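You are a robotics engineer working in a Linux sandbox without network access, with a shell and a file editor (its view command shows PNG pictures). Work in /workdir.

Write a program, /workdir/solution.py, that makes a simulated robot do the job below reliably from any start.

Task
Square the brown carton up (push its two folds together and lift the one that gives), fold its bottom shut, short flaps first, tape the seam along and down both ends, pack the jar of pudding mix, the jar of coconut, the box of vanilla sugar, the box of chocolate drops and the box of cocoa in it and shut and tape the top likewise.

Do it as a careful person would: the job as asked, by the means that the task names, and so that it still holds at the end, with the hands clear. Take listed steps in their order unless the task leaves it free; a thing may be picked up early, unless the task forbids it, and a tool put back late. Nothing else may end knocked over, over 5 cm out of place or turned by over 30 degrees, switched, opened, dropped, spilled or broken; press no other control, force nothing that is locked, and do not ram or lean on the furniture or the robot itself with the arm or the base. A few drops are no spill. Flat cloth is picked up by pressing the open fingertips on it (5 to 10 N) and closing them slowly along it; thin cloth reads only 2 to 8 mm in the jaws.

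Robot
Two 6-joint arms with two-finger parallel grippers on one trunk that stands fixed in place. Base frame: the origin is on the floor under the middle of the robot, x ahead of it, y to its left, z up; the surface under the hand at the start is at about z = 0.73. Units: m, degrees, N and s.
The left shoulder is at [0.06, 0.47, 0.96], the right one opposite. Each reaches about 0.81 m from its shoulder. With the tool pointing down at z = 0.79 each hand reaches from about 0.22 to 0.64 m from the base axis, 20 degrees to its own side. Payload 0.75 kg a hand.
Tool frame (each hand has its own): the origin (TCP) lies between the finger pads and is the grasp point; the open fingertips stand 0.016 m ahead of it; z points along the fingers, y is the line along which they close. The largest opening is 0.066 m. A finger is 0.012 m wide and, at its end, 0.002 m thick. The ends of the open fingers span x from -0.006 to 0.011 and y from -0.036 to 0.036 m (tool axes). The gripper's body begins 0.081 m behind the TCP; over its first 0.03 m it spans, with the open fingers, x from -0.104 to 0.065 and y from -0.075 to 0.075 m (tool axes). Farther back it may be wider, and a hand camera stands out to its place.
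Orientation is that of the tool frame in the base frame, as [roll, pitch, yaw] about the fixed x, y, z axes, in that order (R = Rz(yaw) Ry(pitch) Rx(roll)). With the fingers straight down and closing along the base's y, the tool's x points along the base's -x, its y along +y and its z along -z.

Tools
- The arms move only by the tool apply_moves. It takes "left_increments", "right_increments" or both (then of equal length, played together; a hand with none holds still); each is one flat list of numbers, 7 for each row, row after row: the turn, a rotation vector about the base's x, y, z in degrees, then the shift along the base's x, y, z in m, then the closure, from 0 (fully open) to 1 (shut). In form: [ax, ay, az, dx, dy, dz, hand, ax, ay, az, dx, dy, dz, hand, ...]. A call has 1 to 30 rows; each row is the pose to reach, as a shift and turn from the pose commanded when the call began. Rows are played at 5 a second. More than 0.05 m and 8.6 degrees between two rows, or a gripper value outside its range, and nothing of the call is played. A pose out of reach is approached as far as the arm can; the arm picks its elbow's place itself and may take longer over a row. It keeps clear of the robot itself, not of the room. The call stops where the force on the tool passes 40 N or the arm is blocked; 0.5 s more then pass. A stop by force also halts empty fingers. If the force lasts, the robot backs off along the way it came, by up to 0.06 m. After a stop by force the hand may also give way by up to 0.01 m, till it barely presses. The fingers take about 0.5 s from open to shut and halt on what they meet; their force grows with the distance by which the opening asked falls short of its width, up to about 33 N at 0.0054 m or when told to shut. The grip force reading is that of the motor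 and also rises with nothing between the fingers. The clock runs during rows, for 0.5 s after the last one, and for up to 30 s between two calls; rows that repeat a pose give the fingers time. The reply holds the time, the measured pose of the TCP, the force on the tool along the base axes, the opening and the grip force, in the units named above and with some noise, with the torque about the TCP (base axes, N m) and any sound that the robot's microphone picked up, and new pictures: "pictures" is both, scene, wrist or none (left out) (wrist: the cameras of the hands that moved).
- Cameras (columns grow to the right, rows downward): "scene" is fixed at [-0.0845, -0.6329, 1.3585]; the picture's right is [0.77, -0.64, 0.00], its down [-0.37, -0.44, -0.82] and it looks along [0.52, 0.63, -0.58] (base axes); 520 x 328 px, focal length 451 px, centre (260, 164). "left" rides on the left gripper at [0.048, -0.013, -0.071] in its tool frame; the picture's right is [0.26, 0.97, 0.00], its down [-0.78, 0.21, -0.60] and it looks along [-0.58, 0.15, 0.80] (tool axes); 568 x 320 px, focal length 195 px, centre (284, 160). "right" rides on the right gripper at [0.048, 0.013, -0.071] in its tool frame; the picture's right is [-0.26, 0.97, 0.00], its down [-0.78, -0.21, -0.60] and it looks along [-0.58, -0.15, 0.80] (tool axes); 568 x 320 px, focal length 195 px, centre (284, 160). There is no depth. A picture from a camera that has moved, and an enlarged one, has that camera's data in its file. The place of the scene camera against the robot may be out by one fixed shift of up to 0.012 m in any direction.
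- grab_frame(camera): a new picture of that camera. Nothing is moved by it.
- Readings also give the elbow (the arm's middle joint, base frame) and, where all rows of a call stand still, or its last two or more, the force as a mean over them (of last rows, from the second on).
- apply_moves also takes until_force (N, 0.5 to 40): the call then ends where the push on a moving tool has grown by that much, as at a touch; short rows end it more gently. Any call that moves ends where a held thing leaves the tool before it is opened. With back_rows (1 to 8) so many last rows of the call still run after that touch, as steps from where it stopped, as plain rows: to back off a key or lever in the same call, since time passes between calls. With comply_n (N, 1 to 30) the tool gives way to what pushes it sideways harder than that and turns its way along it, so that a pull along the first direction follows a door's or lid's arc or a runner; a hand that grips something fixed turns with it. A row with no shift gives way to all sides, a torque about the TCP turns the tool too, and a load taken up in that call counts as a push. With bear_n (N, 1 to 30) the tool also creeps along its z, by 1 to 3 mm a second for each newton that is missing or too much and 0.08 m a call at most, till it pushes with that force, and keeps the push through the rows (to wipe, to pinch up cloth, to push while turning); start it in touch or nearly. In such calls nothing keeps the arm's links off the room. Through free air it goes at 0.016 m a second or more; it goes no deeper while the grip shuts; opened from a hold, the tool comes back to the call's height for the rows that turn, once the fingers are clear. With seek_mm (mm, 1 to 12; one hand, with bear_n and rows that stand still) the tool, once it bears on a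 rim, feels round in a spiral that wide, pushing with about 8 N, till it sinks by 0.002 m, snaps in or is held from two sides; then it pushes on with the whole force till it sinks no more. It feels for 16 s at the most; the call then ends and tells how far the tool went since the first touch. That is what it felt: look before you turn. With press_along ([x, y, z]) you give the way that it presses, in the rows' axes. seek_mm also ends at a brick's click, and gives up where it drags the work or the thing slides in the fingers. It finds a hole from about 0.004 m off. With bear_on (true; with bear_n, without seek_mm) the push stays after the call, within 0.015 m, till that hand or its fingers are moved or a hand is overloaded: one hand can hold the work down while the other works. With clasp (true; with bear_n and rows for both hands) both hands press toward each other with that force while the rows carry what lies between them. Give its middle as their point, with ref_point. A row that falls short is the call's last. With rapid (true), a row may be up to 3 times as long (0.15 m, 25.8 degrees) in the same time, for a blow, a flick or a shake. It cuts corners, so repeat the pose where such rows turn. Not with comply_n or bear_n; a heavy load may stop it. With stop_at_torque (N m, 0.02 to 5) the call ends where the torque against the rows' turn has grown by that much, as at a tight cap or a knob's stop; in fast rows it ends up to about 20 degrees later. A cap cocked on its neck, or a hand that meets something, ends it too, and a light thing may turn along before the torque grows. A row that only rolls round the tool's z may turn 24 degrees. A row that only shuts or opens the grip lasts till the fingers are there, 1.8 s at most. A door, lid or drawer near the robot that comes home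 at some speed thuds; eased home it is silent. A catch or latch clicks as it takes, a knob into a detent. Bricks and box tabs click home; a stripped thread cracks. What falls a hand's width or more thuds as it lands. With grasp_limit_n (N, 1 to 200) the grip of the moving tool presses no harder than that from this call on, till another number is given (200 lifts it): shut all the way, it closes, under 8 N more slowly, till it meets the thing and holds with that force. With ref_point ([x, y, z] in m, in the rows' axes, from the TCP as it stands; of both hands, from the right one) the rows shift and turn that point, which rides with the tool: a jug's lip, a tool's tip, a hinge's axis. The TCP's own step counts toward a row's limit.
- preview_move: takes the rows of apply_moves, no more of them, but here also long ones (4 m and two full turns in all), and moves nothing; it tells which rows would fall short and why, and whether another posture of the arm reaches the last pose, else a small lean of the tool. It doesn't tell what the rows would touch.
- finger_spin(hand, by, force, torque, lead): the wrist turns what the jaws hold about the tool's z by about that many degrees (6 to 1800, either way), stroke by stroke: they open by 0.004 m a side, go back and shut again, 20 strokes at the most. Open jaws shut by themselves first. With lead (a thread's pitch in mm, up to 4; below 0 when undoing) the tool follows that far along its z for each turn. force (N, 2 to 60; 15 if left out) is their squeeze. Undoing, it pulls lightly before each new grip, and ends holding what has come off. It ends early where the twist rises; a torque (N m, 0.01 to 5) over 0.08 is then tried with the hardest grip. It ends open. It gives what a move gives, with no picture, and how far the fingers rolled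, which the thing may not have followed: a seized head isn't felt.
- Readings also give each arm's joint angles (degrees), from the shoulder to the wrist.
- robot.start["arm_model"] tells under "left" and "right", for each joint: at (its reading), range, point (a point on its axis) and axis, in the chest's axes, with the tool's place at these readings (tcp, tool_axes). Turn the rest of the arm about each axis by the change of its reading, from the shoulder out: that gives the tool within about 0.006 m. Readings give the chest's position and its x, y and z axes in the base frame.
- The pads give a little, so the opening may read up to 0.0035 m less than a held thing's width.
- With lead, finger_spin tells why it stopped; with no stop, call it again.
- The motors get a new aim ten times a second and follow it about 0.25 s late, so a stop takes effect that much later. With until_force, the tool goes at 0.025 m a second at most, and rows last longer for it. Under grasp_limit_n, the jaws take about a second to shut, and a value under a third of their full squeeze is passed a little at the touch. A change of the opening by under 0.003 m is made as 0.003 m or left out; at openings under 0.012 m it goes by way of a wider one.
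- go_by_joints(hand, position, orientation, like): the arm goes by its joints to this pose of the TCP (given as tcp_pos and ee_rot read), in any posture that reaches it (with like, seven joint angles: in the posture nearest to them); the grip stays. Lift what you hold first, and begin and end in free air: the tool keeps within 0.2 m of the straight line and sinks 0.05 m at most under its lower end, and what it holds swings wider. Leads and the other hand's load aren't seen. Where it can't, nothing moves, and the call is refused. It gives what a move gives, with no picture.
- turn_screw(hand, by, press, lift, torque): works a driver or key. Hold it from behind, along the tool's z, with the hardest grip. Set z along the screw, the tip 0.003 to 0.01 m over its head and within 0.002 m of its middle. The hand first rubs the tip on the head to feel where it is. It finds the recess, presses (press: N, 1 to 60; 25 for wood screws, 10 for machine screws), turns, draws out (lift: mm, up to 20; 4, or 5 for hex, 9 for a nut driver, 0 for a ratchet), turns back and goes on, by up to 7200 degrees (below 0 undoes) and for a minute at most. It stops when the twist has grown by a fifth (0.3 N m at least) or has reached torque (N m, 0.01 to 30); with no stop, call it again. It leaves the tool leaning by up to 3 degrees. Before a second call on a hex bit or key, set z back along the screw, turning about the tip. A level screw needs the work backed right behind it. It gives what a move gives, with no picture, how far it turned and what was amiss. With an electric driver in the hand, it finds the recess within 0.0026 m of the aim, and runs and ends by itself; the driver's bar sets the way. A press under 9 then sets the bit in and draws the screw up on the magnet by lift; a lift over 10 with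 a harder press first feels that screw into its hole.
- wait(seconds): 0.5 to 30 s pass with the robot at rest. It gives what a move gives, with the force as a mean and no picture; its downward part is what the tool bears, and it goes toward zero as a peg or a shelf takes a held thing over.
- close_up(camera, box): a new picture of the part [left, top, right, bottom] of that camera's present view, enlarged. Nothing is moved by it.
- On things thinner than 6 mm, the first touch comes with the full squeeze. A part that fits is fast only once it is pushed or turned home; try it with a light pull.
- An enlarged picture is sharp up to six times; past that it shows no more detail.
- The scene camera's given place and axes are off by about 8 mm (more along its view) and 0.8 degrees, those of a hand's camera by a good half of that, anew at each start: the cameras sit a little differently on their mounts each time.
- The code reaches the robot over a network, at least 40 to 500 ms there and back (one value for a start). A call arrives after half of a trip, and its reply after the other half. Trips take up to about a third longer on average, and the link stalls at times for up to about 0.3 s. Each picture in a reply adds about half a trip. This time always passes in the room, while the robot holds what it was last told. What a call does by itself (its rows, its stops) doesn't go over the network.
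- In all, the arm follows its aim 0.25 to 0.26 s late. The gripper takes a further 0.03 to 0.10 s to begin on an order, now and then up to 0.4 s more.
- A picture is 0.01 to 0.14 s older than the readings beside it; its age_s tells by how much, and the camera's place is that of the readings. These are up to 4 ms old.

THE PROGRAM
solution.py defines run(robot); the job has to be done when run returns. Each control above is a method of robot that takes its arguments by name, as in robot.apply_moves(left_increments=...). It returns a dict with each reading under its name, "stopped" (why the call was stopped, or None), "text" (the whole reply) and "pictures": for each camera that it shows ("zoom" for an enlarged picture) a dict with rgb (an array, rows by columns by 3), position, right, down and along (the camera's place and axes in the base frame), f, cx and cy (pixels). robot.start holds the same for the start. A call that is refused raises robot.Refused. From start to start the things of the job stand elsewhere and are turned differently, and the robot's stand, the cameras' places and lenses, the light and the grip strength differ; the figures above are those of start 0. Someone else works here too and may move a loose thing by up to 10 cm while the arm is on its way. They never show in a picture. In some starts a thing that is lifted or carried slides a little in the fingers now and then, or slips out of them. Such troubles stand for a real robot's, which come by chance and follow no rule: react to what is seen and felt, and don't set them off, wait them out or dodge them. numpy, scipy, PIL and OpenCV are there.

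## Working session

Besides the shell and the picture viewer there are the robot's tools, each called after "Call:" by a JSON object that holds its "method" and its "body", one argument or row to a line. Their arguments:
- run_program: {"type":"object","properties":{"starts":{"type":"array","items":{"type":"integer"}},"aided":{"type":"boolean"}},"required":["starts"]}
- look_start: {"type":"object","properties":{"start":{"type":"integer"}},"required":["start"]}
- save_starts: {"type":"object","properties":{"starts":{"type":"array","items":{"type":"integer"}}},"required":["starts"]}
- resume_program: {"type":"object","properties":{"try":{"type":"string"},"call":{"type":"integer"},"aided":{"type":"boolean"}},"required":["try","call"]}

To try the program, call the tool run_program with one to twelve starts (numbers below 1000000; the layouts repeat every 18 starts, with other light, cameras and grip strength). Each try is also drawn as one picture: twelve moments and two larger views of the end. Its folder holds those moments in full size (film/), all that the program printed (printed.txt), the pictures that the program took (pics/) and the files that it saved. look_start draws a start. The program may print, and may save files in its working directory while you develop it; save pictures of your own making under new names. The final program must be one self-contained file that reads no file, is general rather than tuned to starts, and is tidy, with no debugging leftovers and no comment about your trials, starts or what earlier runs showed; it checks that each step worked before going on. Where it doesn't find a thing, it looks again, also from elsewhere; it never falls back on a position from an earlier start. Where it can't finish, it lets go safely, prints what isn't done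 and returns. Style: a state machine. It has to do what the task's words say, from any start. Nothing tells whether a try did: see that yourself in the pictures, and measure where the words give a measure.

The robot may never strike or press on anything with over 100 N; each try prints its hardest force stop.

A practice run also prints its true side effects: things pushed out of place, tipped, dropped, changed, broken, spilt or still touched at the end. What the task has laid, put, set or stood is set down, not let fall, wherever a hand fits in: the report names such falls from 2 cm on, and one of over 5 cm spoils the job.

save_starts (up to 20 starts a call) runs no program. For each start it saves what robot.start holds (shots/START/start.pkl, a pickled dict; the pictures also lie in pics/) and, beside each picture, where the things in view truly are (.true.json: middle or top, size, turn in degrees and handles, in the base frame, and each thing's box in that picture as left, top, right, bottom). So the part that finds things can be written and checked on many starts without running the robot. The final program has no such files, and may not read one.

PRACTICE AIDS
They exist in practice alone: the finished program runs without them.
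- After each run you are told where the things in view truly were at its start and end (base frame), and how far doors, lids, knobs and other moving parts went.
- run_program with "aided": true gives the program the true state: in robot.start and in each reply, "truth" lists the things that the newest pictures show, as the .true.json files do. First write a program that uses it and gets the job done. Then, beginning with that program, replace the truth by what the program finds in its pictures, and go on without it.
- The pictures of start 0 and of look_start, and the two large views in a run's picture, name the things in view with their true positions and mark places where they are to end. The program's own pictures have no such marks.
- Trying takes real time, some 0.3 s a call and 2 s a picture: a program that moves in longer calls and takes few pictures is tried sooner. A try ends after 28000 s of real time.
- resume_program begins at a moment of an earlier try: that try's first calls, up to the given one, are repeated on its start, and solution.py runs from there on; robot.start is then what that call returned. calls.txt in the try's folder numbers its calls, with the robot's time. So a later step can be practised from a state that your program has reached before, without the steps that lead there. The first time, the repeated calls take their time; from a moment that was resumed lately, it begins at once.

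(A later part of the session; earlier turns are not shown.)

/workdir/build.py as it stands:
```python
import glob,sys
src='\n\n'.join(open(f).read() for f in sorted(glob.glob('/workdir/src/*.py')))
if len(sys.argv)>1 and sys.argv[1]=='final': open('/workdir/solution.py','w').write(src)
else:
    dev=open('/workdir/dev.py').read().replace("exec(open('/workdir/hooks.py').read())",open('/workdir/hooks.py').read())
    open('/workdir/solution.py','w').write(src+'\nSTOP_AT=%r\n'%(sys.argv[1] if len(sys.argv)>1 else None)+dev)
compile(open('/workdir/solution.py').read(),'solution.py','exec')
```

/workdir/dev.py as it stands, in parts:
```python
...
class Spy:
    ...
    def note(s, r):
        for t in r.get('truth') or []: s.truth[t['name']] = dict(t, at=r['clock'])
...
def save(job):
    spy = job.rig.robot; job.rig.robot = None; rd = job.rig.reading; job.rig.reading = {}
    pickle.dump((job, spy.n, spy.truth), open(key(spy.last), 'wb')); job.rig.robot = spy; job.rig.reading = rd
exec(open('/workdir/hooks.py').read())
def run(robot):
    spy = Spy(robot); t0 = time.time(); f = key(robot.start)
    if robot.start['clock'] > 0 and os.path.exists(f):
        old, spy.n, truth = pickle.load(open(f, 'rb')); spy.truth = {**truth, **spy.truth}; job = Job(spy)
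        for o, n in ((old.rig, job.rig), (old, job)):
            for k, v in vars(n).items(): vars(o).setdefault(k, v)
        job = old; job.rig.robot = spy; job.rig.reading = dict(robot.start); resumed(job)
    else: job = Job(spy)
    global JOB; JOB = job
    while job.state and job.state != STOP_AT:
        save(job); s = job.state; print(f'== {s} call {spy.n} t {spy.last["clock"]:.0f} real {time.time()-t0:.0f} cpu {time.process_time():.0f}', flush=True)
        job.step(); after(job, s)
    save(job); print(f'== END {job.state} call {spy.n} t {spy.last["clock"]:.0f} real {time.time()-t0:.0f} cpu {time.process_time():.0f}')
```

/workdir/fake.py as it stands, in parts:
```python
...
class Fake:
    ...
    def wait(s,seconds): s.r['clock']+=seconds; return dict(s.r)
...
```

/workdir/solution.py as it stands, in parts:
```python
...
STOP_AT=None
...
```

Call:
{"method": "run_program", "body": {
  "starts": [0,1,3,4,6,7,9,12,14,17],
  "aided": true
}}

```text
start 0: the program crashed; ended at 3 s after 2 calls; force stops 0; side effects: none; picture: runs/066_start0/film.png
truly, at the start (base frame, m): jar of pudding mix middle [0.321, 0.073, 0.763], turned -173.0 degrees; brown carton inside top [0.38, -0.115, 0.808], turned -90.0 degrees; jar of coconut middle [0.484, 0.299, 0.763], turned 58.0 degrees; box of vanilla sugar middle [0.42, 0.051, 0.748], turned 165.0 degrees; box of chocolate drops middle [0.613, 0.134, 0.749], turned -14.0 degrees; box of cocoa middle [0.597, -0.011, 0.761], turned 145.0 degrees; brown carton front bottom flap middle [0.336, -0.115, 0.732], turned to 0.0 degrees (shut 90.0, open 0.0); brown carton back wall middle [0.425, -0.265, 0.741], turned to 178.0 degrees (shut 90.0, open 0.0); brown carton left wall middle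 [0.425, -0.08, 0.738], turned to 2.0 degrees (shut 90.0, open 0.0); brown carton left bottom flap middle [0.34, -0.08, 0.738], turned to 0.0 degrees (shut 90.0, open 0.0); brown carton back bottom flap middle [0.336, -0.265, 0.741], turned to 0.0 degrees (shut 90.0, open 0.0); brown carton right wall middle [0.425, -0.3, 0.734], turned to 2.0 degrees (shut 90.0, open 0.0); brown carton right bottom flap middle [0.34, -0.3, 0.734], turned to -0.0 degrees (shut 90.0, open 0.0); brown carton front top flap middle [0.514, -0.115, 0.732], turned to 0.0 degrees (shut 90.0, open 0.0); brown carton left top flap middle [0.51, -0.08, 0.738], turned to 0.0 degrees (shut 90.0, open 0.0); brown carton back top flap middle [0.514, -0.265, 0.741], turned to 0.0 degrees (shut 90.0, open 0.0)
truly, at the end (base frame, m): jar of pudding mix middle [0.321, 0.073, 0.763], turned -173.0 degrees; brown carton inside top [0.38, -0.115, 0.808], turned -90.0 degrees; jar of coconut middle [0.484, 0.299, 0.763], turned 58.0 degrees; box of vanilla sugar middle [0.42, 0.051, 0.748], turned 165.0 degrees; box of chocolate drops middle [0.613, 0.134, 0.749], turned -14.0 degrees; box of cocoa middle [0.597, -0.011, 0.761], turned 145.0 degrees; red tape gun middle [0.454, -0.531, 0.759], turned 10.0 degrees; brown carton right bottom flap middle [0.34, -0.3, 0.734], turned to -0.0 degrees (shut 90.0, open 0.0); brown carton right wall middle [0.425, -0.3, 0.734], turned to 2.0 degrees (shut 90.0, open 0.0); brown carton back bottom flap middle [0.336, -0.265, 0.741], turned to 0.0 degrees (shut 90.0, open 0.0); brown carton back wall middle [0.425, -0.265, 0.741], turned to 178.0 degrees (shut 90.0, open 0.0); brown carton back top flap middle [0.514, -0.265, 0.741], turned to 0.0 degrees (shut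 90.0, open 0.0)
truly, parts that move: brown carton front bottom flap turns from 90 (shut) to 0 (open) degrees: 0 at the start, 0 to 0 on the way, 0 at the end; brown carton back wall turns from 90 (shut) to 0 (open) degrees: 178 at the start, 178 to 178 on the way, 178 at the end; brown carton left wall turns from 90 (shut) to 0 (open) degrees: 2 at the start, 2 to 2 on the way, 2 at the end; brown carton left bottom flap turns from 90 (shut) to 0 (open) degrees: 0 at the start, 0 to 0 on the way, 0 at the end; brown carton back bottom flap turns from 90 (shut) to 0 (open) degrees: 0 at the start, 0 to 0 on the way, 0 at the end; brown carton right wall turns from 90 (shut) to 0 (open) degrees: 2 at the start, 2 to 2 on the way, 2 at the end; brown carton right bottom flap turns from 90 (shut) to 0 (open) degrees: -0 at the start, -0 to -0 on the way, -0 at the end; brown carton front top flap turns from 90 (shut) to 0 (open) degrees: 0 at the start, 0 to 0 on the way, 0 at the end
== survey call 0 t 0 real 0 cpu 0
Traceback (most recent call last):
  File "solution.py", line 1055, in run
    job.step(); after(job, s)
    ~~~~~~~~^^
  File "solution.py", line 938, in step
    self.state = getattr(self, self.state)()
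                 ~~~~~~~~~~~~~~~~~~~~~~~~~^^
  File "solution.py", line 951, in survey
    views = sight.look('scene', *HANDS)
  File "solution.py", line 795, in look
    return [View(camera, self.rig.call('grab_frame', camera=camera)['pictures'][camera], self.rig,
                         ~~~~~~~~~~~~~^^^^^^^^^^^^^^^^^^^^^^^^^^^^^
  File "solution.py", line 327, in call
    reply = getattr(self.robot, control)(**arguments)
  File "solution.py", line 1002, in g
    s.n += 1; r = f(**a); s.last = r; s.note(r)
                                      ~~~~~~^^^
  File "solution.py", line 998, in note
    for t in r.get('truth') or []: s.truth[t['name']] = dict(t, at=r['clock'])
                                                                   ~^^^^^^^^^
KeyError: 'clock'

start 1: the program crashed; ended at 3 s after 2 calls; force stops 0; side effects: none; picture: runs/066_start1/film.png
truly, at the start (base frame, m): jar of pudding mix middle [0.57, 0.091, 0.763], turned -45.0 degrees; brown carton inside top [0.305, -0.232, 0.808], turned -76.0 degrees; jar of coconut middle [0.331, 0.013, 0.763], turned 103.0 degrees; box of vanilla sugar middle [0.553, -0.076, 0.748], turned 114.0 degrees; box of chocolate drops middle [0.441, 0.024, 0.749], turned -95.0 degrees; box of cocoa middle [0.309, 0.091, 0.761], turned -104.0 degrees; brown carton back wall middle [0.385, -0.367, 0.741], turned to 178.0 degrees (shut 90.0, open 0.0); brown carton back top flap middle [0.471, -0.345, 0.741], turned to 0.0 degrees (shut 90.0, open 0.0); brown carton left wall middle [0.339, -0.187, 0.738], turned to 2.0 degrees (shut 90.0, open 0.0); brown carton back bottom flap middle [0.299, -0.389, 0.741], turned to 0.0 degrees (shut 90.0, open 0.0); brown carton front top flap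 middle [0.434, -0.199, 0.732], turned to 0.0 degrees (shut 90.0, open 0.0); brown carton left top flap middle [0.421, -0.166, 0.738], turned to 0.0 degrees (shut 90.0, open 0.0); brown carton front bottom flap middle [0.262, -0.243, 0.732], turned to 0.0 degrees (shut 90.0, open 0.0); brown carton left bottom flap middle [0.257, -0.208, 0.738], turned to 0.0 degrees (shut 90.0, open 0.0); carton leaflet middle [0.728, -0.344, 0.863], turned -97.0 degrees
truly, at the end (base frame, m): jar of pudding mix middle [0.57, 0.091, 0.763], turned -45.0 degrees; brown carton inside top [0.305, -0.232, 0.808], turned -76.0 degrees; jar of coconut middle [0.331, 0.013, 0.763], turned 103.0 degrees; box of vanilla sugar middle [0.553, -0.076, 0.748], turned 114.0 degrees; box of chocolate drops middle [0.441, 0.024, 0.749], turned -95.0 degrees; box of cocoa middle [0.309, 0.091, 0.761], turned -104.0 degrees; brown carton back bottom flap middle [0.299, -0.389, 0.741], turned to 0.0 degrees (shut 90.0, open 0.0); brown carton back wall middle [0.385, -0.367, 0.741], turned to 178.0 degrees (shut 90.0, open 0.0); brown carton back top flap middle [0.471, -0.345, 0.741], turned to 0.0 degrees (shut 90.0, open 0.0); red tape gun middle [0.408, -0.64, 0.759], turned -5.0 degrees; brown carton front bottom flap middle [0.262, -0.243, 0.732], turned to 0.0 degrees (shut 90.0, open 0.0); brown carton left bottom flap middle [0.257, -0.208, 0.738], turned to 0.0 degrees (shut 90.0, open 0.0); brown carton left wall middle [0.339, -0.187, 0.738], turned to 2.0 degrees (shut 90.0, open 0.0); brown carton front top flap middle [0.434, -0.199, 0.732], turned to 0.0 degrees (shut 90.0, open 0.0); brown carton left top flap middle [0.421, -0.166, 0.738], turned to 0.0 degrees (shut 90.0, open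 0.0)
truly, parts that move: brown carton back wall turns from 90 (shut) to 0 (open) degrees: 178 at the start, 178 to 178 on the way, 178 at the end; brown carton back top flap turns from 90 (shut) to 0 (open) degrees: 0 at the start, 0 to 0 on the way, 0 at the end; brown carton left wall turns from 90 (shut) to 0 (open) degrees: 2 at the start, 2 to 2 on the way, 2 at the end; brown carton back bottom flap turns from 90 (shut) to 0 (open) degrees: 0 at the start, 0 to 0 on the way, 0 at the end; brown carton front top flap turns from 90 (shut) to 0 (open) degrees: 0 at the start, 0 to 0 on the way, 0 at the end; brown carton left top flap turns from 90 (shut) to 0 (open) degrees: 0 at the start, 0 to 0 on the way, 0 at the end; brown carton front bottom flap turns from 90 (shut) to 0 (open) degrees: 0 at the start, 0 to 0 on the way, 0 at the end; brown carton left bottom flap turns from 90 (shut) to 0 (open) degrees: 0 at the start, 0 to 0 on the way, 0 at the end
== survey call 0 t 0 real 0 cpu 0
Traceback (most recent call last):
  File "solution.py", line 1055, in run
    job.step(); after(job, s)
    ~~~~~~~~^^
  File "solution.py", line 938, in step
    self.state = getattr(self, self.state)()
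                 ~~~~~~~~~~~~~~~~~~~~~~~~~^^
  File "solution.py", line 951, in survey
    views = sight.look('scene', *HANDS)
  File "solution.py", line 795, in look
    return [View(camera, self.rig.call('grab_frame', camera=camera)['pictures'][camera], self.rig,
                         ~~~~~~~~~~~~~^^^^^^^^^^^^^^^^^^^^^^^^^^^^^
  File "solution.py", line 327, in call
    reply = getattr(self.robot, control)(**arguments)
  File "solution.py", line 1002, in g
    s.n += 1; r = f(**a); s.last = r; s.note(r)
                                      ~~~~~~^^^
  File "solution.py", line 998, in note
    for t in r.get('truth') or []: s.truth[t['name']] = dict(t, at=r['clock'])
                                                                   ~^^^^^^^^^
KeyError: 'clock'

start 3: the program crashed; ended at 3 s after 2 calls; force stops 0; side effects: none; picture: runs/066_start3/film.png
truly, at the start (base frame, m): brown carton middle [0.294, -0.153, 0.732], turned -88.0 degrees; jar of pudding mix middle [0.489, 0.02, 0.763], turned -91.0 degrees; brown carton inside top [0.25, -0.155, 0.808], turned -88.0 degrees; jar of coconut middle [0.369, 0.117, 0.763], turned -114.0 degrees; box of vanilla sugar middle [0.352, 0.02, 0.748], turned -91.0 degrees; box of chocolate drops middle [0.548, 0.14, 0.749], turned 109.0 degrees; box of cocoa middle [0.339, 0.208, 0.761], turned -154.0 degrees; brown carton back top flap middle [0.389, -0.299, 0.741], turned to 0.0 degrees (shut 90.0, open 0.0); brown carton back wall middle [0.3, -0.303, 0.741], turned to 178.0 degrees (shut 90.0, open 0.0); brown carton front top flap middle [0.383, -0.149, 0.732], turned to 0.0 degrees (shut 90.0, open 0.0); brown carton left top flap middle [0.378, -0.114, 0.738], turned to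 0.0 degrees (shut 90.0, open 0.0); brown carton left wall middle [0.293, -0.118, 0.738], turned to 2.0 degrees (shut 90.0, open 0.0); brown carton back bottom flap middle [0.212, -0.306, 0.741], turned to 0.0 degrees (shut 90.0, open 0.0); carton leaflet middle [0.637, -0.24, 0.863], turned -91.0 degrees; brown carton front bottom flap middle [0.205, -0.157, 0.732], turned to 0.0 degrees (shut 90.0, open 0.0); brown carton left bottom flap middle [0.208, -0.121, 0.738], turned to 0.0 degrees (shut 90.0, open 0.0)
truly, at the end (base frame, m): brown carton middle [0.294, -0.153, 0.732], turned -88.0 degrees; jar of pudding mix middle [0.489, 0.02, 0.763], turned -91.0 degrees; brown carton inside top [0.25, -0.155, 0.808], turned -88.0 degrees; jar of coconut middle [0.369, 0.117, 0.763], turned -114.0 degrees; box of vanilla sugar middle [0.352, 0.02, 0.748], turned -91.0 degrees; box of chocolate drops middle [0.548, 0.14, 0.749], turned 109.0 degrees; box of cocoa middle [0.339, 0.208, 0.761], turned -154.0 degrees; brown carton right wall middle [0.302, -0.338, 0.734], turned to 2.0 degrees (shut 90.0, open 0.0); brown carton back wall middle [0.3, -0.303, 0.741], turned to 178.0 degrees (shut 90.0, open 0.0); brown carton back top flap middle [0.389, -0.299, 0.741], turned to 0.0 degrees (shut 90.0, open 0.0); red tape gun middle [0.466, -0.576, 0.759], turned -8.0 degrees; brown carton back bottom flap middle [0.212, -0.306, 0.741], turned to 0.0 degrees (shut 90.0, open 0.0); carton leaflet middle [0.637, -0.24, 0.863], turned -91.0 degrees; brown carton front top flap middle [0.383, -0.149, 0.732], turned to 0.0 degrees (shut 90.0, open 0.0); brown carton front bottom flap middle [0.205, -0.157, 0.732], turned to 0.0 degrees (shut 90.0, open 0.0)
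truly, parts that move: brown carton back top flap turns from 90 (shut) to 0 (open) degrees: 0 at the start, 0 to 0 on the way, 0 at the end; brown carton back wall turns from 90 (shut) to 0 (open) degrees: 178 at the start, 178 to 178 on the way, 178 at the end; brown carton front top flap turns from 90 (shut) to 0 (open) degrees: 0 at the start, 0 to 0 on the way, 0 at the end; brown carton left top flap turns from 90 (shut) to 0 (open) degrees: 0 at the start, 0 to 0 on the way, 0 at the end; brown carton left wall turns from 90 (shut) to 0 (open) degrees: 2 at the start, 2 to 2 on the way, 2 at the end; brown carton back bottom flap turns from 90 (shut) to 0 (open) degrees: 0 at the start, 0 to 0 on the way, 0 at the end; brown carton front bottom flap turns from 90 (shut) to 0 (open) degrees: 0 at the start, 0 to 0 on the way, 0 at the end; brown carton left bottom flap turns from 90 (shut) to 0 (open) degrees: 0 at the start, 0 to 0 on the way, 0 at the end
== survey call 0 t 0 real 0 cpu 0
Traceback (most recent call last):
  File "solution.py", line 1055, in run
    job.step(); after(job, s)
    ~~~~~~~~^^
  File "solution.py", line 938, in step
    self.state = getattr(self, self.state)()
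                 ~~~~~~~~~~~~~~~~~~~~~~~~~^^
  File "solution.py", line 951, in survey
    views = sight.look('scene', *HANDS)
  File "solution.py", line 795, in look
    return [View(camera, self.rig.call('grab_frame', camera=camera)['pictures'][camera], self.rig,
                         ~~~~~~~~~~~~~^^^^^^^^^^^^^^^^^^^^^^^^^^^^^
  File "solution.py", line 327, in call
    reply = getattr(self.robot, control)(**arguments)
  File "solution.py", line 1002, in g
    s.n += 1; r = f(**a); s.last = r; s.note(r)
                                      ~~~~~~^^^
  File "solution.py", line 998, in note
    for t in r.get('truth') or []: s.truth[t['name']] = dict(t, at=r['clock'])
                                                                   ~^^^^^^^^^
KeyError: 'clock'

start 4: the program crashed; ended at 3 s after 2 calls; force stops 0; side effects: none; picture: runs/066_start4/film.png
truly, at the start (base frame, m): brown carton middle [0.397, -0.267, 0.732], turned -94.0 degrees; jar of pudding mix middle [0.28, 0.176, 0.763], turned 153.0 degrees; brown carton inside top [0.352, -0.264, 0.808], turned -94.0 degrees; jar of coconut middle [0.367, 0.196, 0.763], turned 3.0 degrees; box of vanilla sugar middle [0.393, 0.018, 0.748], turned -107.0 degrees; box of chocolate drops middle [0.465, 0.025, 0.749], turned 101.0 degrees; box of cocoa middle [0.558, 0.048, 0.761], turned 88.0 degrees; brown carton left wall middle [0.399, -0.232, 0.738], turned to 2.0 degrees (shut 90.0, open 0.0); brown carton front bottom flap middle [0.308, -0.261, 0.732], turned to 0.0 degrees (shut 90.0, open 0.0); brown carton left bottom flap middle [0.314, -0.226, 0.738], turned to 0.0 degrees (shut 90.0, open 0.0); brown carton back wall middle [0.387, -0.416, 0.741], turned to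 178.0 degrees (shut 90.0, open 0.0); brown carton back bottom flap middle [0.298, -0.41, 0.741], turned to 0.0 degrees (shut 90.0, open 0.0); brown carton left top flap middle [0.484, -0.237, 0.738], turned to 0.0 degrees (shut 90.0, open 0.0); brown carton front top flap middle [0.485, -0.273, 0.732], turned to 0.0 degrees (shut 90.0, open 0.0); brown carton back top flap middle [0.475, -0.422, 0.741], turned to 0.0 degrees (shut 90.0, open 0.0); carton leaflet middle [0.704, -0.29, 0.863], turned -90.0 degrees
truly, at the end (base frame, m): brown carton middle [0.397, -0.267, 0.732], turned -94.0 degrees; jar of pudding mix middle [0.28, 0.176, 0.763], turned 153.0 degrees; brown carton inside top [0.352, -0.264, 0.808], turned -94.0 degrees; jar of coconut middle [0.367, 0.196, 0.763], turned 3.0 degrees; box of vanilla sugar middle [0.393, 0.018, 0.748], turned -107.0 degrees; box of chocolate drops middle [0.465, 0.025, 0.749], turned 101.0 degrees; box of cocoa middle [0.558, 0.048, 0.761], turned 88.0 degrees; brown carton back bottom flap middle [0.298, -0.41, 0.741], turned to 0.0 degrees (shut 90.0, open 0.0); brown carton back wall middle [0.387, -0.416, 0.741], turned to 178.0 degrees (shut 90.0, open 0.0); brown carton back top flap middle [0.475, -0.422, 0.741], turned to 0.0 degrees (shut 90.0, open 0.0); red tape gun middle [0.404, -0.631, 0.759], turned 10.0 degrees; brown carton front bottom flap middle [0.308, -0.261, 0.732], turned to 0.0 degrees (shut 90.0, open 0.0); brown carton left bottom flap middle [0.314, -0.226, 0.738], turned to 0.0 degrees (shut 90.0, open 0.0); brown carton left wall middle [0.399, -0.232, 0.738], turned to 2.0 degrees (shut 90.0, open 0.0); brown carton front top flap middle [0.485, -0.273, 0.732], turned to 0.0 degrees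 (shut 90.0, open 0.0); brown carton left top flap middle [0.484, -0.237, 0.738], turned to 0.0 degrees (shut 90.0, open 0.0)
truly, parts that move: brown carton left wall turns from 90 (shut) to 0 (open) degrees: 2 at the start, 2 to 2 on the way, 2 at the end; brown carton front bottom flap turns from 90 (shut) to 0 (open) degrees: 0 at the start, 0 to 0 on the way, 0 at the end; brown carton left bottom flap turns from 90 (shut) to 0 (open) degrees: 0 at the start, 0 to 0 on the way, 0 at the end; brown carton back wall turns from 90 (shut) to 0 (open) degrees: 178 at the start, 178 to 178 on the way, 178 at the end; brown carton back bottom flap turns from 90 (shut) to 0 (open) degrees: 0 at the start, 0 to 0 on the way, 0 at the end; brown carton left top flap turns from 90 (shut) to 0 (open) degrees: 0 at the start, 0 to 0 on the way, 0 at the end; brown carton front top flap turns from 90 (shut) to 0 (open) degrees: 0 at the start, 0 to 0 on the way, 0 at the end; brown carton back top flap turns from 90 (shut) to 0 (open) degrees: 0 at the start, 0 to 0 on the way, 0 at the end
== survey call 0 t 0 real 0 cpu 0
Traceback (most recent call last):
  File "solution.py", line 1055, in run
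    job.step(); after(job, s)
    ~~~~~~~~^^
  File "solution.py", line 938, in step
    self.state = getattr(self, self.state)()
                 ~~~~~~~~~~~~~~~~~~~~~~~~~^^
  File "solution.py", line 951, in survey
    views = sight.look('scene', *HANDS)
  File "solution.py", line 795, in look
    return [View(camera, self.rig.call('grab_frame', camera=camera)['pictures'][camera], self.rig,
                         ~~~~~~~~~~~~~^^^^^^^^^^^^^^^^^^^^^^^^^^^^^
  File "solution.py", line 327, in call
    reply = getattr(self.robot, control)(**arguments)
  File "solution.py", line 1002, in g
    s.n += 1; r = f(**a); s.last = r; s.note(r)
                                      ~~~~~~^^^
  File "solution.py", line 998, in note
    for t in r.get('truth') or []: s.truth[t['name']] = dict(t, at=r['clock'])
                                                                   ~^^^^^^^^^
KeyError: 'clock'

start 6: the program crashed; ended at 5 s after 2 calls; force stops 0; side effects: none; picture: runs/066_start6/film.png
truly, at the start (base frame, m): brown carton middle [0.478, -0.082, 0.732], turned -80.0 degrees; jar of pudding mix middle [0.309, 0.116, 0.763], turned 13.0 degrees; brown carton inside top [0.434, -0.089, 0.808], turned -80.0 degrees; jar of coconut middle [0.399, 0.283, 0.763], turned 140.0 degrees; box of vanilla sugar middle [0.414, 0.16, 0.748], turned -124.0 degrees; box of chocolate drops middle [0.633, 0.156, 0.749], turned 112.0 degrees; box of cocoa middle [0.583, 0.255, 0.761], turned 130.0 degrees; brown carton left bottom flap middle [0.389, -0.062, 0.738], turned to 0.0 degrees (shut 90.0, open 0.0); brown carton front bottom flap middle [0.391, -0.097, 0.732], turned to 0.0 degrees (shut 90.0, open 0.0); brown carton left wall middle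 [0.472, -0.047, 0.738], turned to 2.0 degrees (shut 90.0, open 0.0); brown carton back bottom flap middle [0.416, -0.245, 0.741], turned to 0.0 degrees (shut 90.0, open 0.0); brown carton back wall middle [0.504, -0.229, 0.741], turned to 178.0 degrees (shut 90.0, open 0.0); brown carton left top flap middle [0.556, -0.033, 0.738], turned to 0.0 degrees (shut 90.0, open 0.0); brown carton front top flap middle [0.566, -0.067, 0.732], turned to 0.0 degrees (shut 90.0, open 0.0)
truly, at the end (base frame, m): brown carton middle [0.478, -0.082, 0.732], turned -80.0 degrees; jar of pudding mix middle [0.309, 0.116, 0.763], turned 13.0 degrees; brown carton inside top [0.434, -0.089, 0.808], turned -80.0 degrees; jar of coconut middle [0.399, 0.283, 0.763], turned 140.0 degrees; box of vanilla sugar middle [0.414, 0.16, 0.748], turned -124.0 degrees; box of chocolate drops middle [0.633, 0.156, 0.749], turned 112.0 degrees; box of cocoa middle [0.583, 0.255, 0.761], turned 130.0 degrees; red tape gun middle [0.436, -0.489, 0.759], turned 26.0 degrees; brown carton back bottom flap middle [0.416, -0.245, 0.741], turned to 0.0 degrees (shut 90.0, open 0.0); brown carton back wall middle [0.504, -0.229, 0.741], turned to 178.0 degrees (shut 90.0, open 0.0)
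truly, parts that move: brown carton left bottom flap turns from 90 (shut) to 0 (open) degrees: 0 at the start, 0 to 0 on the way, 0 at the end; brown carton front bottom flap turns from 90 (shut) to 0 (open) degrees: 0 at the start, 0 to 0 on the way, 0 at the end; brown carton left wall turns from 90 (shut) to 0 (open) degrees: 2 at the start, 2 to 2 on the way, 2 at the end; brown carton back bottom flap turns from 90 (shut) to 0 (open) degrees: 0 at the start, 0 to 0 on the way, 0 at the end; brown carton back wall turns from 90 (shut) to 0 (open) degrees: 178 at the start, 178 to 178 on the way, 178 at the end; brown carton left top flap turns from 90 (shut) to 0 (open) degrees: 0 at the start, 0 to 0 on the way, 0 at the end; brown carton front top flap turns from 90 (shut) to 0 (open) degrees: 0 at the start, 0 to 0 on the way, 0 at the end
== survey call 0 t 0 real 0 cpu 0
Traceback (most recent call last):
  File "solution.py", line 1055, in run
    job.step(); after(job, s)
    ~~~~~~~~^^
  File "solution.py", line 938, in step
    self.state = getattr(self, self.state)()
                 ~~~~~~~~~~~~~~~~~~~~~~~~~^^
  File "solution.py", line 951, in survey
    views = sight.look('scene', *HANDS)
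  File "solution.py", line 795, in look
    return [View(camera, self.rig.call('grab_frame', camera=camera)['pictures'][camera], self.rig,
                         ~~~~~~~~~~~~~^^^^^^^^^^^^^^^^^^^^^^^^^^^^^
  File "solution.py", line 327, in call
    reply = getattr(self.robot, control)(**arguments)
  File "solution.py", line 1002, in g
    s.n += 1; r = f(**a); s.last = r; s.note(r)
                                      ~~~~~~^^^
  File "solution.py", line 998, in note
    for t in r.get('truth') or []: s.truth[t['name']] = dict(t, at=r['clock'])
                                                                   ~^^^^^^^^^
KeyError: 'clock'

start 7: the program crashed; ended at 2 s after 2 calls; force stops 0; side effects: none; picture: runs/066_start7/film.png
truly, at the start (base frame, m): jar of pudding mix middle [0.548, 0.126, 0.763], turned -38.0 degrees; brown carton inside top [0.38, -0.284, 0.808], turned -117.0 degrees; jar of coconut middle [0.451, 0.047, 0.763], turned 145.0 degrees; box of vanilla sugar middle [0.618, -0.118, 0.748], turned 135.0 degrees; box of chocolate drops middle [0.367, 0.157, 0.749], turned -112.0 degrees; box of cocoa middle [0.375, -0.092, 0.761], turned -116.0 degrees; brown carton back wall middle [0.353, -0.438, 0.741], turned to 178.0 degrees (shut 90.0, open 0.0); brown carton back top flap middle [0.432, -0.478, 0.741], turned to 0.0 degrees (shut 90.0, open 0.0); brown carton back bottom flap middle [0.273, -0.398, 0.741], turned to 0.0 degrees (shut 90.0, open 0.0); brown carton front top flap middle [0.499, -0.344, 0.732], turned to 0.0 degrees (shut 90.0, open 0.0); brown carton left wall middle [0.435, -0.273, 0.738], turned to 2.0 degrees (shut 90.0, open 0.0); brown carton left top flap middle [0.511, -0.311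, 0.738], turned to 0.0 degrees (shut 90.0, open 0.0); brown carton front bottom flap middle [0.34, -0.264, 0.732], turned to 0.0 degrees (shut 90.0, open 0.0); brown carton left bottom flap middle [0.359, -0.235, 0.738], turned to 0.0 degrees (shut 90.0, open 0.0); red tape gun middle [0.558, -0.69, 0.759], turned 13.0 degrees
truly, at the end (base frame, m): jar of pudding mix middle [0.548, 0.126, 0.763], turned -38.0 degrees; brown carton inside top [0.38, -0.284, 0.808], turned -117.0 degrees; jar of coconut middle [0.451, 0.047, 0.763], turned 145.0 degrees; box of vanilla sugar middle [0.618, -0.118, 0.748], turned 135.0 degrees; box of chocolate drops middle [0.367, 0.157, 0.749], turned -112.0 degrees; box of cocoa middle [0.375, -0.092, 0.761], turned -116.0 degrees; brown carton back wall middle [0.353, -0.438, 0.741], turned to 178.0 degrees (shut 90.0, open 0.0); brown carton back bottom flap middle [0.273, -0.398, 0.741], turned to 0.0 degrees (shut 90.0, open 0.0); brown carton back top flap middle [0.432, -0.478, 0.741], turned to 0.0 degrees (shut 90.0, open 0.0); brown carton front bottom flap middle [0.34, -0.264, 0.732], turned to 0.0 degrees (shut 90.0, open 0.0); brown carton left wall middle [0.435, -0.273, 0.738], turned to 2.0 degrees (shut 90.0, open 0.0); brown carton front top flap middle [0.499, -0.344, 0.732], turned to 0.0 degrees (shut 90.0, open 0.0); brown carton left bottom flap middle [0.359, -0.235, 0.738], turned to 0.0 degrees (shut 90.0, open 0.0); brown carton left top flap middle [0.511, -0.311, 0.738], turned to 0.0 degrees (shut 90.0, open 0.0); red tape gun middle [0.558, -0.69, 0.759], turned 13.0 degrees
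truly, parts that move: brown carton back wall turns from 90 (shut) to 0 (open) degrees: 178 at the start, 178 to 178 on the way, 178 at the end; brown carton back top flap turns from 90 (shut) to 0 (open) degrees: 0 at the start, 0 to 0 on the way, 0 at the end; brown carton back bottom flap turns from 90 (shut) to 0 (open) degrees: 0 at the start, 0 to 0 on the way, 0 at the end; brown carton front top flap turns from 90 (shut) to 0 (open) degrees: 0 at the start, 0 to 0 on the way, 0 at the end; brown carton left wall turns from 90 (shut) to 0 (open) degrees: 2 at the start, 2 to 2 on the way, 2 at the end; brown carton left top flap turns from 90 (shut) to 0 (open) degrees: 0 at the start, 0 to 0 on the way, 0 at the end; brown carton front bottom flap turns from 90 (shut) to 0 (open) degrees: 0 at the start, 0 to 0 on the way, 0 at the end; brown carton left bottom flap turns from 90 (shut) to 0 (open) degrees: 0 at the start, 0 to 0 on the way, 0 at the end
== survey call 0 t 0 real 0 cpu 0
Traceback (most recent call last):
  File "solution.py", line 1055, in run
    job.step(); after(job, s)
    ~~~~~~~~^^
  File "solution.py", line 938, in step
    self.state = getattr(self, self.state)()
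                 ~~~~~~~~~~~~~~~~~~~~~~~~~^^
  File "solution.py", line 951, in survey
    views = sight.look('scene', *HANDS)
  File "solution.py", line 795, in look
    return [View(camera, self.rig.call('grab_frame', camera=camera)['pictures'][camera], self.rig,
                         ~~~~~~~~~~~~~^^^^^^^^^^^^^^^^^^^^^^^^^^^^^
  File "solution.py", line 327, in call
    reply = getattr(self.robot, control)(**arguments)
  File "solution.py", line 1002, in g
    s.n += 1; r = f(**a); s.last = r; s.note(r)
                                      ~~~~~~^^^
  File "solution.py", line 998, in note
    for t in r.get('truth') or []: s.truth[t['name']] = dict(t, at=r['clock'])
                                                                   ~^^^^^^^^^
KeyError: 'clock'

start 9: the program crashed; ended at 3 s after 2 calls; force stops 0; side effects: none; picture: runs/066_start9/film.png
truly, at the start (base frame, m): jar of pudding mix middle [0.441, 0.078, 0.763], turned 50.0 degrees; brown carton inside top [0.444, -0.107, 0.808], turned -103.0 degrees; jar of coconut middle [0.34, 0.119, 0.763], turned -102.0 degrees; box of vanilla sugar middle [0.616, 0.265, 0.748], turned -158.0 degrees; box of chocolate drops middle [0.614, 0.135, 0.749], turned -172.0 degrees; box of cocoa middle [0.508, 0.234, 0.761], turned 6.0 degrees; brown carton front bottom flap middle [0.401, -0.096, 0.732], turned to 0.0 degrees (shut 90.0, open 0.0); brown carton left bottom flap middle [0.413, -0.063, 0.738], turned to 0.0 degrees (shut 90.0, open 0.0); brown carton back bottom flap middle [0.366, -0.242, 0.741], turned to 0.0 degrees (shut 90.0, open 0.0); brown carton left wall middle [0.496, -0.083, 0.738], turned to 2.0 degrees (shut 90.0, open 0.0); brown carton back wall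 middle [0.453, -0.263, 0.741], turned to 178.0 degrees (shut 90.0, open 0.0); brown carton left top flap middle [0.578, -0.103, 0.738], turned to 0.0 degrees (shut 90.0, open 0.0)
truly, at the end (base frame, m): jar of pudding mix middle [0.441, 0.078, 0.763], turned 50.0 degrees; brown carton inside top [0.444, -0.107, 0.808], turned -103.0 degrees; jar of coconut middle [0.34, 0.119, 0.763], turned -102.0 degrees; box of vanilla sugar middle [0.616, 0.265, 0.748], turned -158.0 degrees; box of chocolate drops middle [0.614, 0.135, 0.749], turned -172.0 degrees; box of cocoa middle [0.508, 0.234, 0.761], turned 6.0 degrees; red tape gun middle [0.445, -0.496, 0.759], turned 15.0 degrees; brown carton right bottom flap middle [0.362, -0.277, 0.734], turned to -0.0 degrees (shut 90.0, open 0.0); brown carton back bottom flap middle [0.366, -0.242, 0.741], turned to 0.0 degrees (shut 90.0, open 0.0); brown carton back wall middle [0.453, -0.263, 0.741], turned to 178.0 degrees (shut 90.0, open 0.0); brown carton back top flap middle [0.539, -0.283, 0.741], turned to 0.0 degrees (shut 90.0, open 0.0)
truly, parts that move: brown carton front bottom flap turns from 90 (shut) to 0 (open) degrees: 0 at the start, 0 to 0 on the way, 0 at the end; brown carton left bottom flap turns from 90 (shut) to 0 (open) degrees: 0 at the start, 0 to 0 on the way, 0 at the end; brown carton back bottom flap turns from 90 (shut) to 0 (open) degrees: 0 at the start, 0 to 0 on the way, 0 at the end; brown carton left wall turns from 90 (shut) to 0 (open) degrees: 2 at the start, 2 to 2 on the way, 2 at the end; brown carton back wall turns from 90 (shut) to 0 (open) degrees: 178 at the start, 178 to 178 on the way, 178 at the end; brown carton left top flap turns from 90 (shut) to 0 (open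) degrees: 0 at the start, 0 to 0 on the way, 0 at the end; brown carton back top flap turns from 90 (shut) to 0 (open) degrees: 0 at the start, 0 to 0 on the way, 0 at the end; brown carton right bottom flap turns from 90 (shut) to 0 (open) degrees: -0 at the start, -0 to -0 on the way, -0 at the end
== survey call 0 t 0 real 0 cpu 0
Traceback (most recent call last):
  File "solution.py", line 1055, in run
    job.step(); after(job, s)
    ~~~~~~~~^^
  File "solution.py", line 938, in step
    self.state = getattr(self, self.state)()
                 ~~~~~~~~~~~~~~~~~~~~~~~~~^^
  File "solution.py", line 951, in survey
    views = sight.look('scene', *HANDS)
  File "solution.py", line 795, in look
    return [View(camera, self.rig.call('grab_frame', camera=camera)['pictures'][camera], self.rig,
                         ~~~~~~~~~~~~~^^^^^^^^^^^^^^^^^^^^^^^^^^^^^
  File "solution.py", line 327, in call
    reply = getattr(self.robot, control)(**arguments)
  File "solution.py", line 1002, in g
    s.n += 1; r = f(**a); s.last = r; s.note(r)
                                      ~~~~~~^^^
  File "solution.py", line 998, in note
    for t in r.get('truth') or []: s.truth[t['name']] = dict(t, at=r['clock'])
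                                                                   ~^^^^^^^^^
KeyError: 'clock'

start 12: the program crashed; ended at 2 s after 2 calls; force stops 0; side effects: none; picture: runs/066_start12/film.png
truly, at the start (base frame, m): brown carton middle [0.398, -0.211, 0.732], turned -103.0 degrees; jar of pudding mix middle [0.446, 0.033, 0.763], turned -50.0 degrees; brown carton inside top [0.355, -0.201, 0.808], turned -103.0 degrees; jar of coconut middle [0.326, 0.256, 0.763], turned 143.0 degrees; box of vanilla sugar middle [0.569, -0.057, 0.748], turned -37.0 degrees; box of chocolate drops middle [0.565, 0.143, 0.749], turned 172.0 degrees; box of cocoa middle [0.327, 0.155, 0.761], turned 54.0 degrees; brown carton back wall middle [0.366, -0.357, 0.741], turned to 178.0 degrees (shut 90.0, open 0.0); brown carton back bottom flap middle [0.279, -0.338, 0.741], turned to 0.0 degrees (shut 90.0, open 0.0); brown carton left wall middle [0.406, -0.176, 0.738], turned to 2.0 degrees (shut 90.0, open 0.0); brown carton front bottom flap middle [0.312, -0.191, 0.732], turned to 0.0 degrees (shut 90.0, open 0.0); brown carton back top flap middle [0.452, -0.376, 0.741], turned to 0.0 degrees (shut 90.0, open 0.0); brown carton left bottom flap middle [0.323, -0.158, 0.738], turned to 0.0 degrees (shut 90.0, open 0.0); brown carton front top flap middle [0.485, -0.23, 0.732], turned to 0.0 degrees (shut 90.0, open 0.0); brown carton left top flap middle [0.489, -0.195, 0.738], turned to 0.0 degrees (shut 90.0, open 0.0); red tape gun middle [0.494, -0.615, 0.759], turned 17.0 degrees
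truly, at the end (base frame, m): brown carton middle [0.398, -0.211, 0.732], turned -103.0 degrees; jar of pudding mix middle [0.446, 0.033, 0.763], turned -50.0 degrees; brown carton inside top [0.355, -0.201, 0.808], turned -103.0 degrees; jar of coconut middle [0.326, 0.256, 0.763], turned 143.0 degrees; box of vanilla sugar middle [0.569, -0.057, 0.748], turned -37.0 degrees; box of chocolate drops middle [0.565, 0.143, 0.749], turned 172.0 degrees; box of cocoa middle [0.327, 0.155, 0.761], turned 54.0 degrees; brown carton back wall middle [0.366, -0.357, 0.741], turned to 178.0 degrees (shut 90.0, open 0.0); brown carton back bottom flap middle [0.279, -0.338, 0.741], turned to 0.0 degrees (shut 90.0, open 0.0); brown carton back top flap middle [0.452, -0.376, 0.741], turned to 0.0 degrees (shut 90.0, open 0.0); red tape gun middle [0.494, -0.615, 0.759], turned 17.0 degrees; brown carton front bottom flap middle [0.312, -0.191, 0.732], turned to 0.0 degrees (shut 90.0, open 0.0); brown carton front top flap middle [0.485, -0.23, 0.732], turned to 0.0 degrees (shut 90.0, open 0.0); brown carton left wall middle [0.406, -0.176, 0.738], turned to 2.0 degrees (shut 90.0, open 0.0); brown carton left bottom flap middle [0.323, -0.158, 0.738], turned to 0.0 degrees (shut 90.0, open 0.0); brown carton left top flap middle [0.489, -0.195, 0.738], turned to 0.0 degrees (shut 90.0, open 0.0)
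truly, parts that move: brown carton back wall turns from 90 (shut) to 0 (open) degrees: 178 at the start, 178 to 178 on the way, 178 at the end; brown carton back bottom flap turns from 90 (shut) to 0 (open) degrees: 0 at the start, 0 to 0 on the way, 0 at the end; brown carton left wall turns from 90 (shut) to 0 (open) degrees: 2 at the start, 2 to 2 on the way, 2 at the end; brown carton front bottom flap turns from 90 (shut) to 0 (open) degrees: 0 at the start, 0 to 0 on the way, 0 at the end; brown carton back top flap turns from 90 (shut) to 0 (open) degrees: 0 at the start, 0 to 0 on the way, 0 at the end; brown carton left bottom flap turns from 90 (shut) to 0 (open) degrees: 0 at the start, 0 to 0 on the way, 0 at the end; brown carton front top flap turns from 90 (shut) to 0 (open) degrees: 0 at the start, 0 to 0 on the way, 0 at the end; brown carton left top flap turns from 90 (shut) to 0 (open) degrees: 0 at the start, 0 to 0 on the way, 0 at the end
== survey call 0 t 0 real 0 cpu 0
Traceback (most recent call last):
  File "solution.py", line 1055, in run
    job.step(); after(job, s)
    ~~~~~~~~^^
  File "solution.py", line 938, in step
    self.state = getattr(self, self.state)()
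                 ~~~~~~~~~~~~~~~~~~~~~~~~~^^
  File "solution.py", line 951, in survey
    views = sight.look('scene', *HANDS)
  File "solution.py", line 795, in look
    return [View(camera, self.rig.call('grab_frame', camera=camera)['pictures'][camera], self.rig,
                         ~~~~~~~~~~~~~^^^^^^^^^^^^^^^^^^^^^^^^^^^^^
  File "solution.py", line 327, in call
    reply = getattr(self.robot, control)(**arguments)
  File "solution.py", line 1002, in g
    s.n += 1; r = f(**a); s.last = r; s.note(r)
                                      ~~~~~~^^^
  File "solution.py", line 998, in note
    for t in r.get('truth') or []: s.truth[t['name']] = dict(t, at=r['clock'])
                                                                   ~^^^^^^^^^
KeyError: 'clock'

start 14: the program crashed; ended at 3 s after 2 calls; force stops 0; side effects: none; picture: runs/066_start14/film.png
truly, at the start (base frame, m): brown carton middle [0.375, -0.265, 0.732], turned -90.0 degrees; jar of pudding mix middle [0.285, -0.05, 0.763], turned -92.0 degrees; brown carton inside top [0.33, -0.265, 0.808], turned -90.0 degrees; jar of coconut middle [0.34, 0.114, 0.763], turned 56.0 degrees; box of vanilla sugar middle [0.369, -0.027, 0.748], turned 87.0 degrees; box of chocolate drops middle [0.535, -0.139, 0.749], turned -98.0 degrees; box of cocoa middle [0.517, 0.082, 0.761], turned 113.0 degrees; brown carton left wall middle [0.375, -0.23, 0.738], turned to 2.0 degrees (shut 90.0, open 0.0); brown carton back wall middle [0.375, -0.415, 0.741], turned to 178.0 degrees (shut 90.0, open 0.0); brown carton left bottom flap middle [0.29, -0.23, 0.738], turned to 0.0 degrees (shut 90.0, open 0.0); brown carton back bottom flap middle [0.286, -0.415, 0.741], turned to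 0.0 degrees (shut 90.0, open 0.0); brown carton left top flap middle [0.46, -0.23, 0.738], turned to 0.0 degrees (shut 90.0, open 0.0); brown carton back top flap middle [0.464, -0.415, 0.741], turned to 0.0 degrees (shut 90.0, open 0.0); brown carton front bottom flap middle [0.286, -0.265, 0.732], turned to 0.0 degrees (shut 90.0, open 0.0); brown carton front top flap middle [0.464, -0.265, 0.732], turned to 0.0 degrees (shut 90.0, open 0.0); red tape gun middle [0.404, -0.681, 0.759], turned 10.0 degrees
truly, at the end (base frame, m): brown carton middle [0.375, -0.265, 0.732], turned -90.0 degrees; jar of pudding mix middle [0.285, -0.05, 0.763], turned -92.0 degrees; brown carton inside top [0.33, -0.265, 0.808], turned -90.0 degrees; jar of coconut middle [0.34, 0.114, 0.763], turned 56.0 degrees; box of vanilla sugar middle [0.369, -0.027, 0.748], turned 87.0 degrees; box of chocolate drops middle [0.535, -0.139, 0.749], turned -98.0 degrees; box of cocoa middle [0.517, 0.082, 0.761], turned 113.0 degrees; brown carton back wall middle [0.375, -0.415, 0.741], turned to 178.0 degrees (shut 90.0, open 0.0); brown carton back bottom flap middle [0.286, -0.415, 0.741], turned to 0.0 degrees (shut 90.0, open 0.0); brown carton back top flap middle [0.464, -0.415, 0.741], turned to 0.0 degrees (shut 90.0, open 0.0); brown carton front bottom flap middle [0.286, -0.265, 0.732], turned to 0.0 degrees (shut 90.0, open 0.0); red tape gun middle [0.404, -0.681, 0.759], turned 10.0 degrees; brown carton left wall middle [0.375, -0.23, 0.738], turned to 2.0 degrees (shut 90.0, open 0.0); brown carton left bottom flap middle [0.29, -0.23, 0.738], turned to 0.0 degrees (shut 90.0, open 0.0); brown carton front top flap middle [0.464, -0.265, 0.732], turned to 0.0 degrees (shut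 90.0, open 0.0); brown carton left top flap middle [0.46, -0.23, 0.738], turned to 0.0 degrees (shut 90.0, open 0.0)
truly, parts that move: brown carton left wall turns from 90 (shut) to 0 (open) degrees: 2 at the start, 2 to 2 on the way, 2 at the end; brown carton back wall turns from 90 (shut) to 0 (open) degrees: 178 at the start, 178 to 178 on the way, 178 at the end; brown carton left bottom flap turns from 90 (shut) to 0 (open) degrees: 0 at the start, 0 to 0 on the way, 0 at the end; brown carton back bottom flap turns from 90 (shut) to 0 (open) degrees: 0 at the start, 0 to 0 on the way, 0 at the end; brown carton left top flap turns from 90 (shut) to 0 (open) degrees: 0 at the start, 0 to 0 on the way, 0 at the end; brown carton back top flap turns from 90 (shut) to 0 (open) degrees: 0 at the start, 0 to 0 on the way, 0 at the end; brown carton front bottom flap turns from 90 (shut) to 0 (open) degrees: 0 at the start, 0 to 0 on the way, 0 at the end; brown carton front top flap turns from 90 (shut) to 0 (open) degrees: 0 at the start, 0 to 0 on the way, 0 at the end
== survey call 0 t 0 real 0 cpu 0
Traceback (most recent call last):
  File "solution.py", line 1055, in run
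    job.step(); after(job, s)
    ~~~~~~~~^^
  File "solution.py", line 938, in step
    self.state = getattr(self, self.state)()
                 ~~~~~~~~~~~~~~~~~~~~~~~~~^^
  File "solution.py", line 951, in survey
    views = sight.look('scene', *HANDS)
  File "solution.py", line 795, in look
    return [View(camera, self.rig.call('grab_frame', camera=camera)['pictures'][camera], self.rig,
                         ~~~~~~~~~~~~~^^^^^^^^^^^^^^^^^^^^^^^^^^^^^
  File "solution.py", line 327, in call
    reply = getattr(self.robot, control)(**arguments)
  File "solution.py", line 1002, in g
    s.n += 1; r = f(**a); s.last = r; s.note(r)
                                      ~~~~~~^^^
  File "solution.py", line 998, in note
    for t in r.get('truth') or []: s.truth[t['name']] = dict(t, at=r['clock'])
                                                                   ~^^^^^^^^^
KeyError: 'clock'

start 17: the program crashed; ended at 4 s after 2 calls; force stops 0; side effects: none; picture: runs/066_start17/film.png
truly, at the start (base frame, m): brown carton middle [0.354, -0.101, 0.732], turned -69.0 degrees; jar of pudding mix middle [0.527, 0.218, 0.763], turned -101.0 degrees; brown carton inside top [0.313, -0.117, 0.808], turned -69.0 degrees; jar of coconut middle [0.375, 0.29, 0.763], turned 97.0 degrees; box of vanilla sugar middle [0.503, 0.121, 0.748], turned 121.0 degrees; box of chocolate drops middle [0.394, 0.097, 0.749], turned -15.0 degrees; box of cocoa middle [0.32, 0.208, 0.761], turned 119.0 degrees; brown carton left wall middle [0.342, -0.068, 0.738], turned to 2.0 degrees (shut 90.0, open 0.0); brown carton left bottom flap middle [0.262, -0.098, 0.738], turned to 0.0 degrees (shut 90.0, open 0.0); brown carton front bottom flap middle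 [0.271, -0.133, 0.732], turned to 0.0 degrees (shut 90.0, open 0.0); brown carton left top flap middle [0.421, -0.037, 0.738], turned to 0.0 degrees (shut 90.0, open 0.0); brown carton front top flap middle [0.437, -0.069, 0.732], turned to 0.0 degrees (shut 90.0, open 0.0); brown carton back wall middle [0.408, -0.241, 0.741], turned to 178.0 degrees (shut 90.0, open 0.0); brown carton back bottom flap middle [0.325, -0.272, 0.741], turned to 0.0 degrees (shut 90.0, open 0.0); brown carton back top flap middle [0.491, -0.209, 0.741], turned to 0.0 degrees (shut 90.0, open 0.0)
truly, at the end (base frame, m): brown carton middle [0.354, -0.101, 0.732], turned -69.0 degrees; jar of pudding mix middle [0.527, 0.218, 0.763], turned -101.0 degrees; brown carton inside top [0.313, -0.117, 0.808], turned -69.0 degrees; jar of coconut middle [0.375, 0.29, 0.763], turned 97.0 degrees; box of vanilla sugar middle [0.503, 0.121, 0.748], turned 121.0 degrees; box of chocolate drops middle [0.394, 0.097, 0.749], turned -15.0 degrees; box of cocoa middle [0.32, 0.208, 0.761], turned 119.0 degrees; red tape gun middle [0.471, -0.577, 0.759], turned 7.0 degrees; brown carton back bottom flap middle [0.325, -0.272, 0.741], turned to 0.0 degrees (shut 90.0, open 0.0); brown carton back wall middle [0.408, -0.241, 0.741], turned to 178.0 degrees (shut 90.0, open 0.0); brown carton back top flap middle [0.491, -0.209, 0.741], turned to 0.0 degrees (shut 90.0, open 0.0); brown carton front bottom flap middle [0.271, -0.133, 0.732], turned to 0.0 degrees (shut 90.0, open 0.0)
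truly, parts that move: brown carton left wall turns from 90 (shut) to 0 (open) degrees: 2 at the start, 2 to 2 on the way, 2 at the end; brown carton left bottom flap turns from 90 (shut) to 0 (open) degrees: 0 at the start, 0 to 0 on the way, 0 at the end; brown carton front bottom flap turns from 90 (shut) to 0 (open) degrees: 0 at the start, 0 to 0 on the way, 0 at the end; brown carton left top flap turns from 90 (shut) to 0 (open) degrees: 0 at the start, 0 to 0 on the way, 0 at the end; brown carton front top flap turns from 90 (shut) to 0 (open) degrees: 0 at the start, 0 to 0 on the way, 0 at the end; brown carton back wall turns from 90 (shut) to 0 (open) degrees: 178 at the start, 178 to 178 on the way, 178 at the end; brown carton back bottom flap turns from 90 (shut) to 0 (open) degrees: 0 at the start, 0 to 0 on the way, 0 at the end; brown carton back top flap turns from 90 (shut) to 0 (open) degrees: 0 at the start, 0 to 0 on the way, 0 at the end
== survey call 0 t 0 real 0 cpu 0
Traceback (most recent call last):
  File "solution.py", line 1055, in run
    job.step(); after(job, s)
    ~~~~~~~~^^
  File "solution.py", line 938, in step
    self.state = getattr(self, self.state)()
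                 ~~~~~~~~~~~~~~~~~~~~~~~~~^^
  File "solution.py", line 951, in survey
    views = sight.look('scene', *HANDS)
  File "solution.py", line 795, in look
    return [View(camera, self.rig.call('grab_frame', camera=camera)['pictures'][camera], self.rig,
                         ~~~~~~~~~~~~~^^^^^^^^^^^^^^^^^^^^^^^^^^^^^
  File "solution.py", line 327, in call
    reply = getattr(self.robot, control)(**arguments)
  File "solution.py", line 1002, in g
    s.n += 1; r = f(**a); s.last = r; s.note(r)
                                      ~~~~~~^^^
  File "solution.py", line 998, in note
    for t in r.get('truth') or []: s.truth[t['name']] = dict(t, at=r['clock'])
                                                                   ~^^^^^^^^^
KeyError: 'clock'
```

```bash
cd /workdir
python - <<'E'
p='dev.py'; s=open(p).read()
s=s.replace("dict(t, at=r['clock'])","dict(t, at=s.n)").replace("s.last = r; s.note(r)","s.last = {**s.last, **r}; s.note(r)")
s=s.replace("    spy = job.rig.robot; job.rig.robot = None;","    spy = job.rig.robot; job.rig.wait(0.5); job.rig.robot = None;")
s=s.replace("def run(robot):\n","""def run(robot):
    import traceback
    out = sys.stdout; sys.stdout = open('log.txt', 'w', buffering=1)
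    try: run_(robot)
    except Exception: traceback.print_exc(file=sys.stdout, limit=-4)
    sys.stdout = out
def run_(robot):
""")
open(p,'w').write(s)
E
cat > lg.sh <<'E'
# lg.sh [lines] [width] [run]
n=${3:-$(ls -d /workdir/runs/* | tail -1 | sed 's/.*runs.//; s/_.*//')}
for d in /workdir/runs/${n}_*; do echo "### $(basename $d)"; cut -c1-${2:-200} $d/log.txt | tail -${1:-40}; done
E
python build.py
```

```text
(no output)
```

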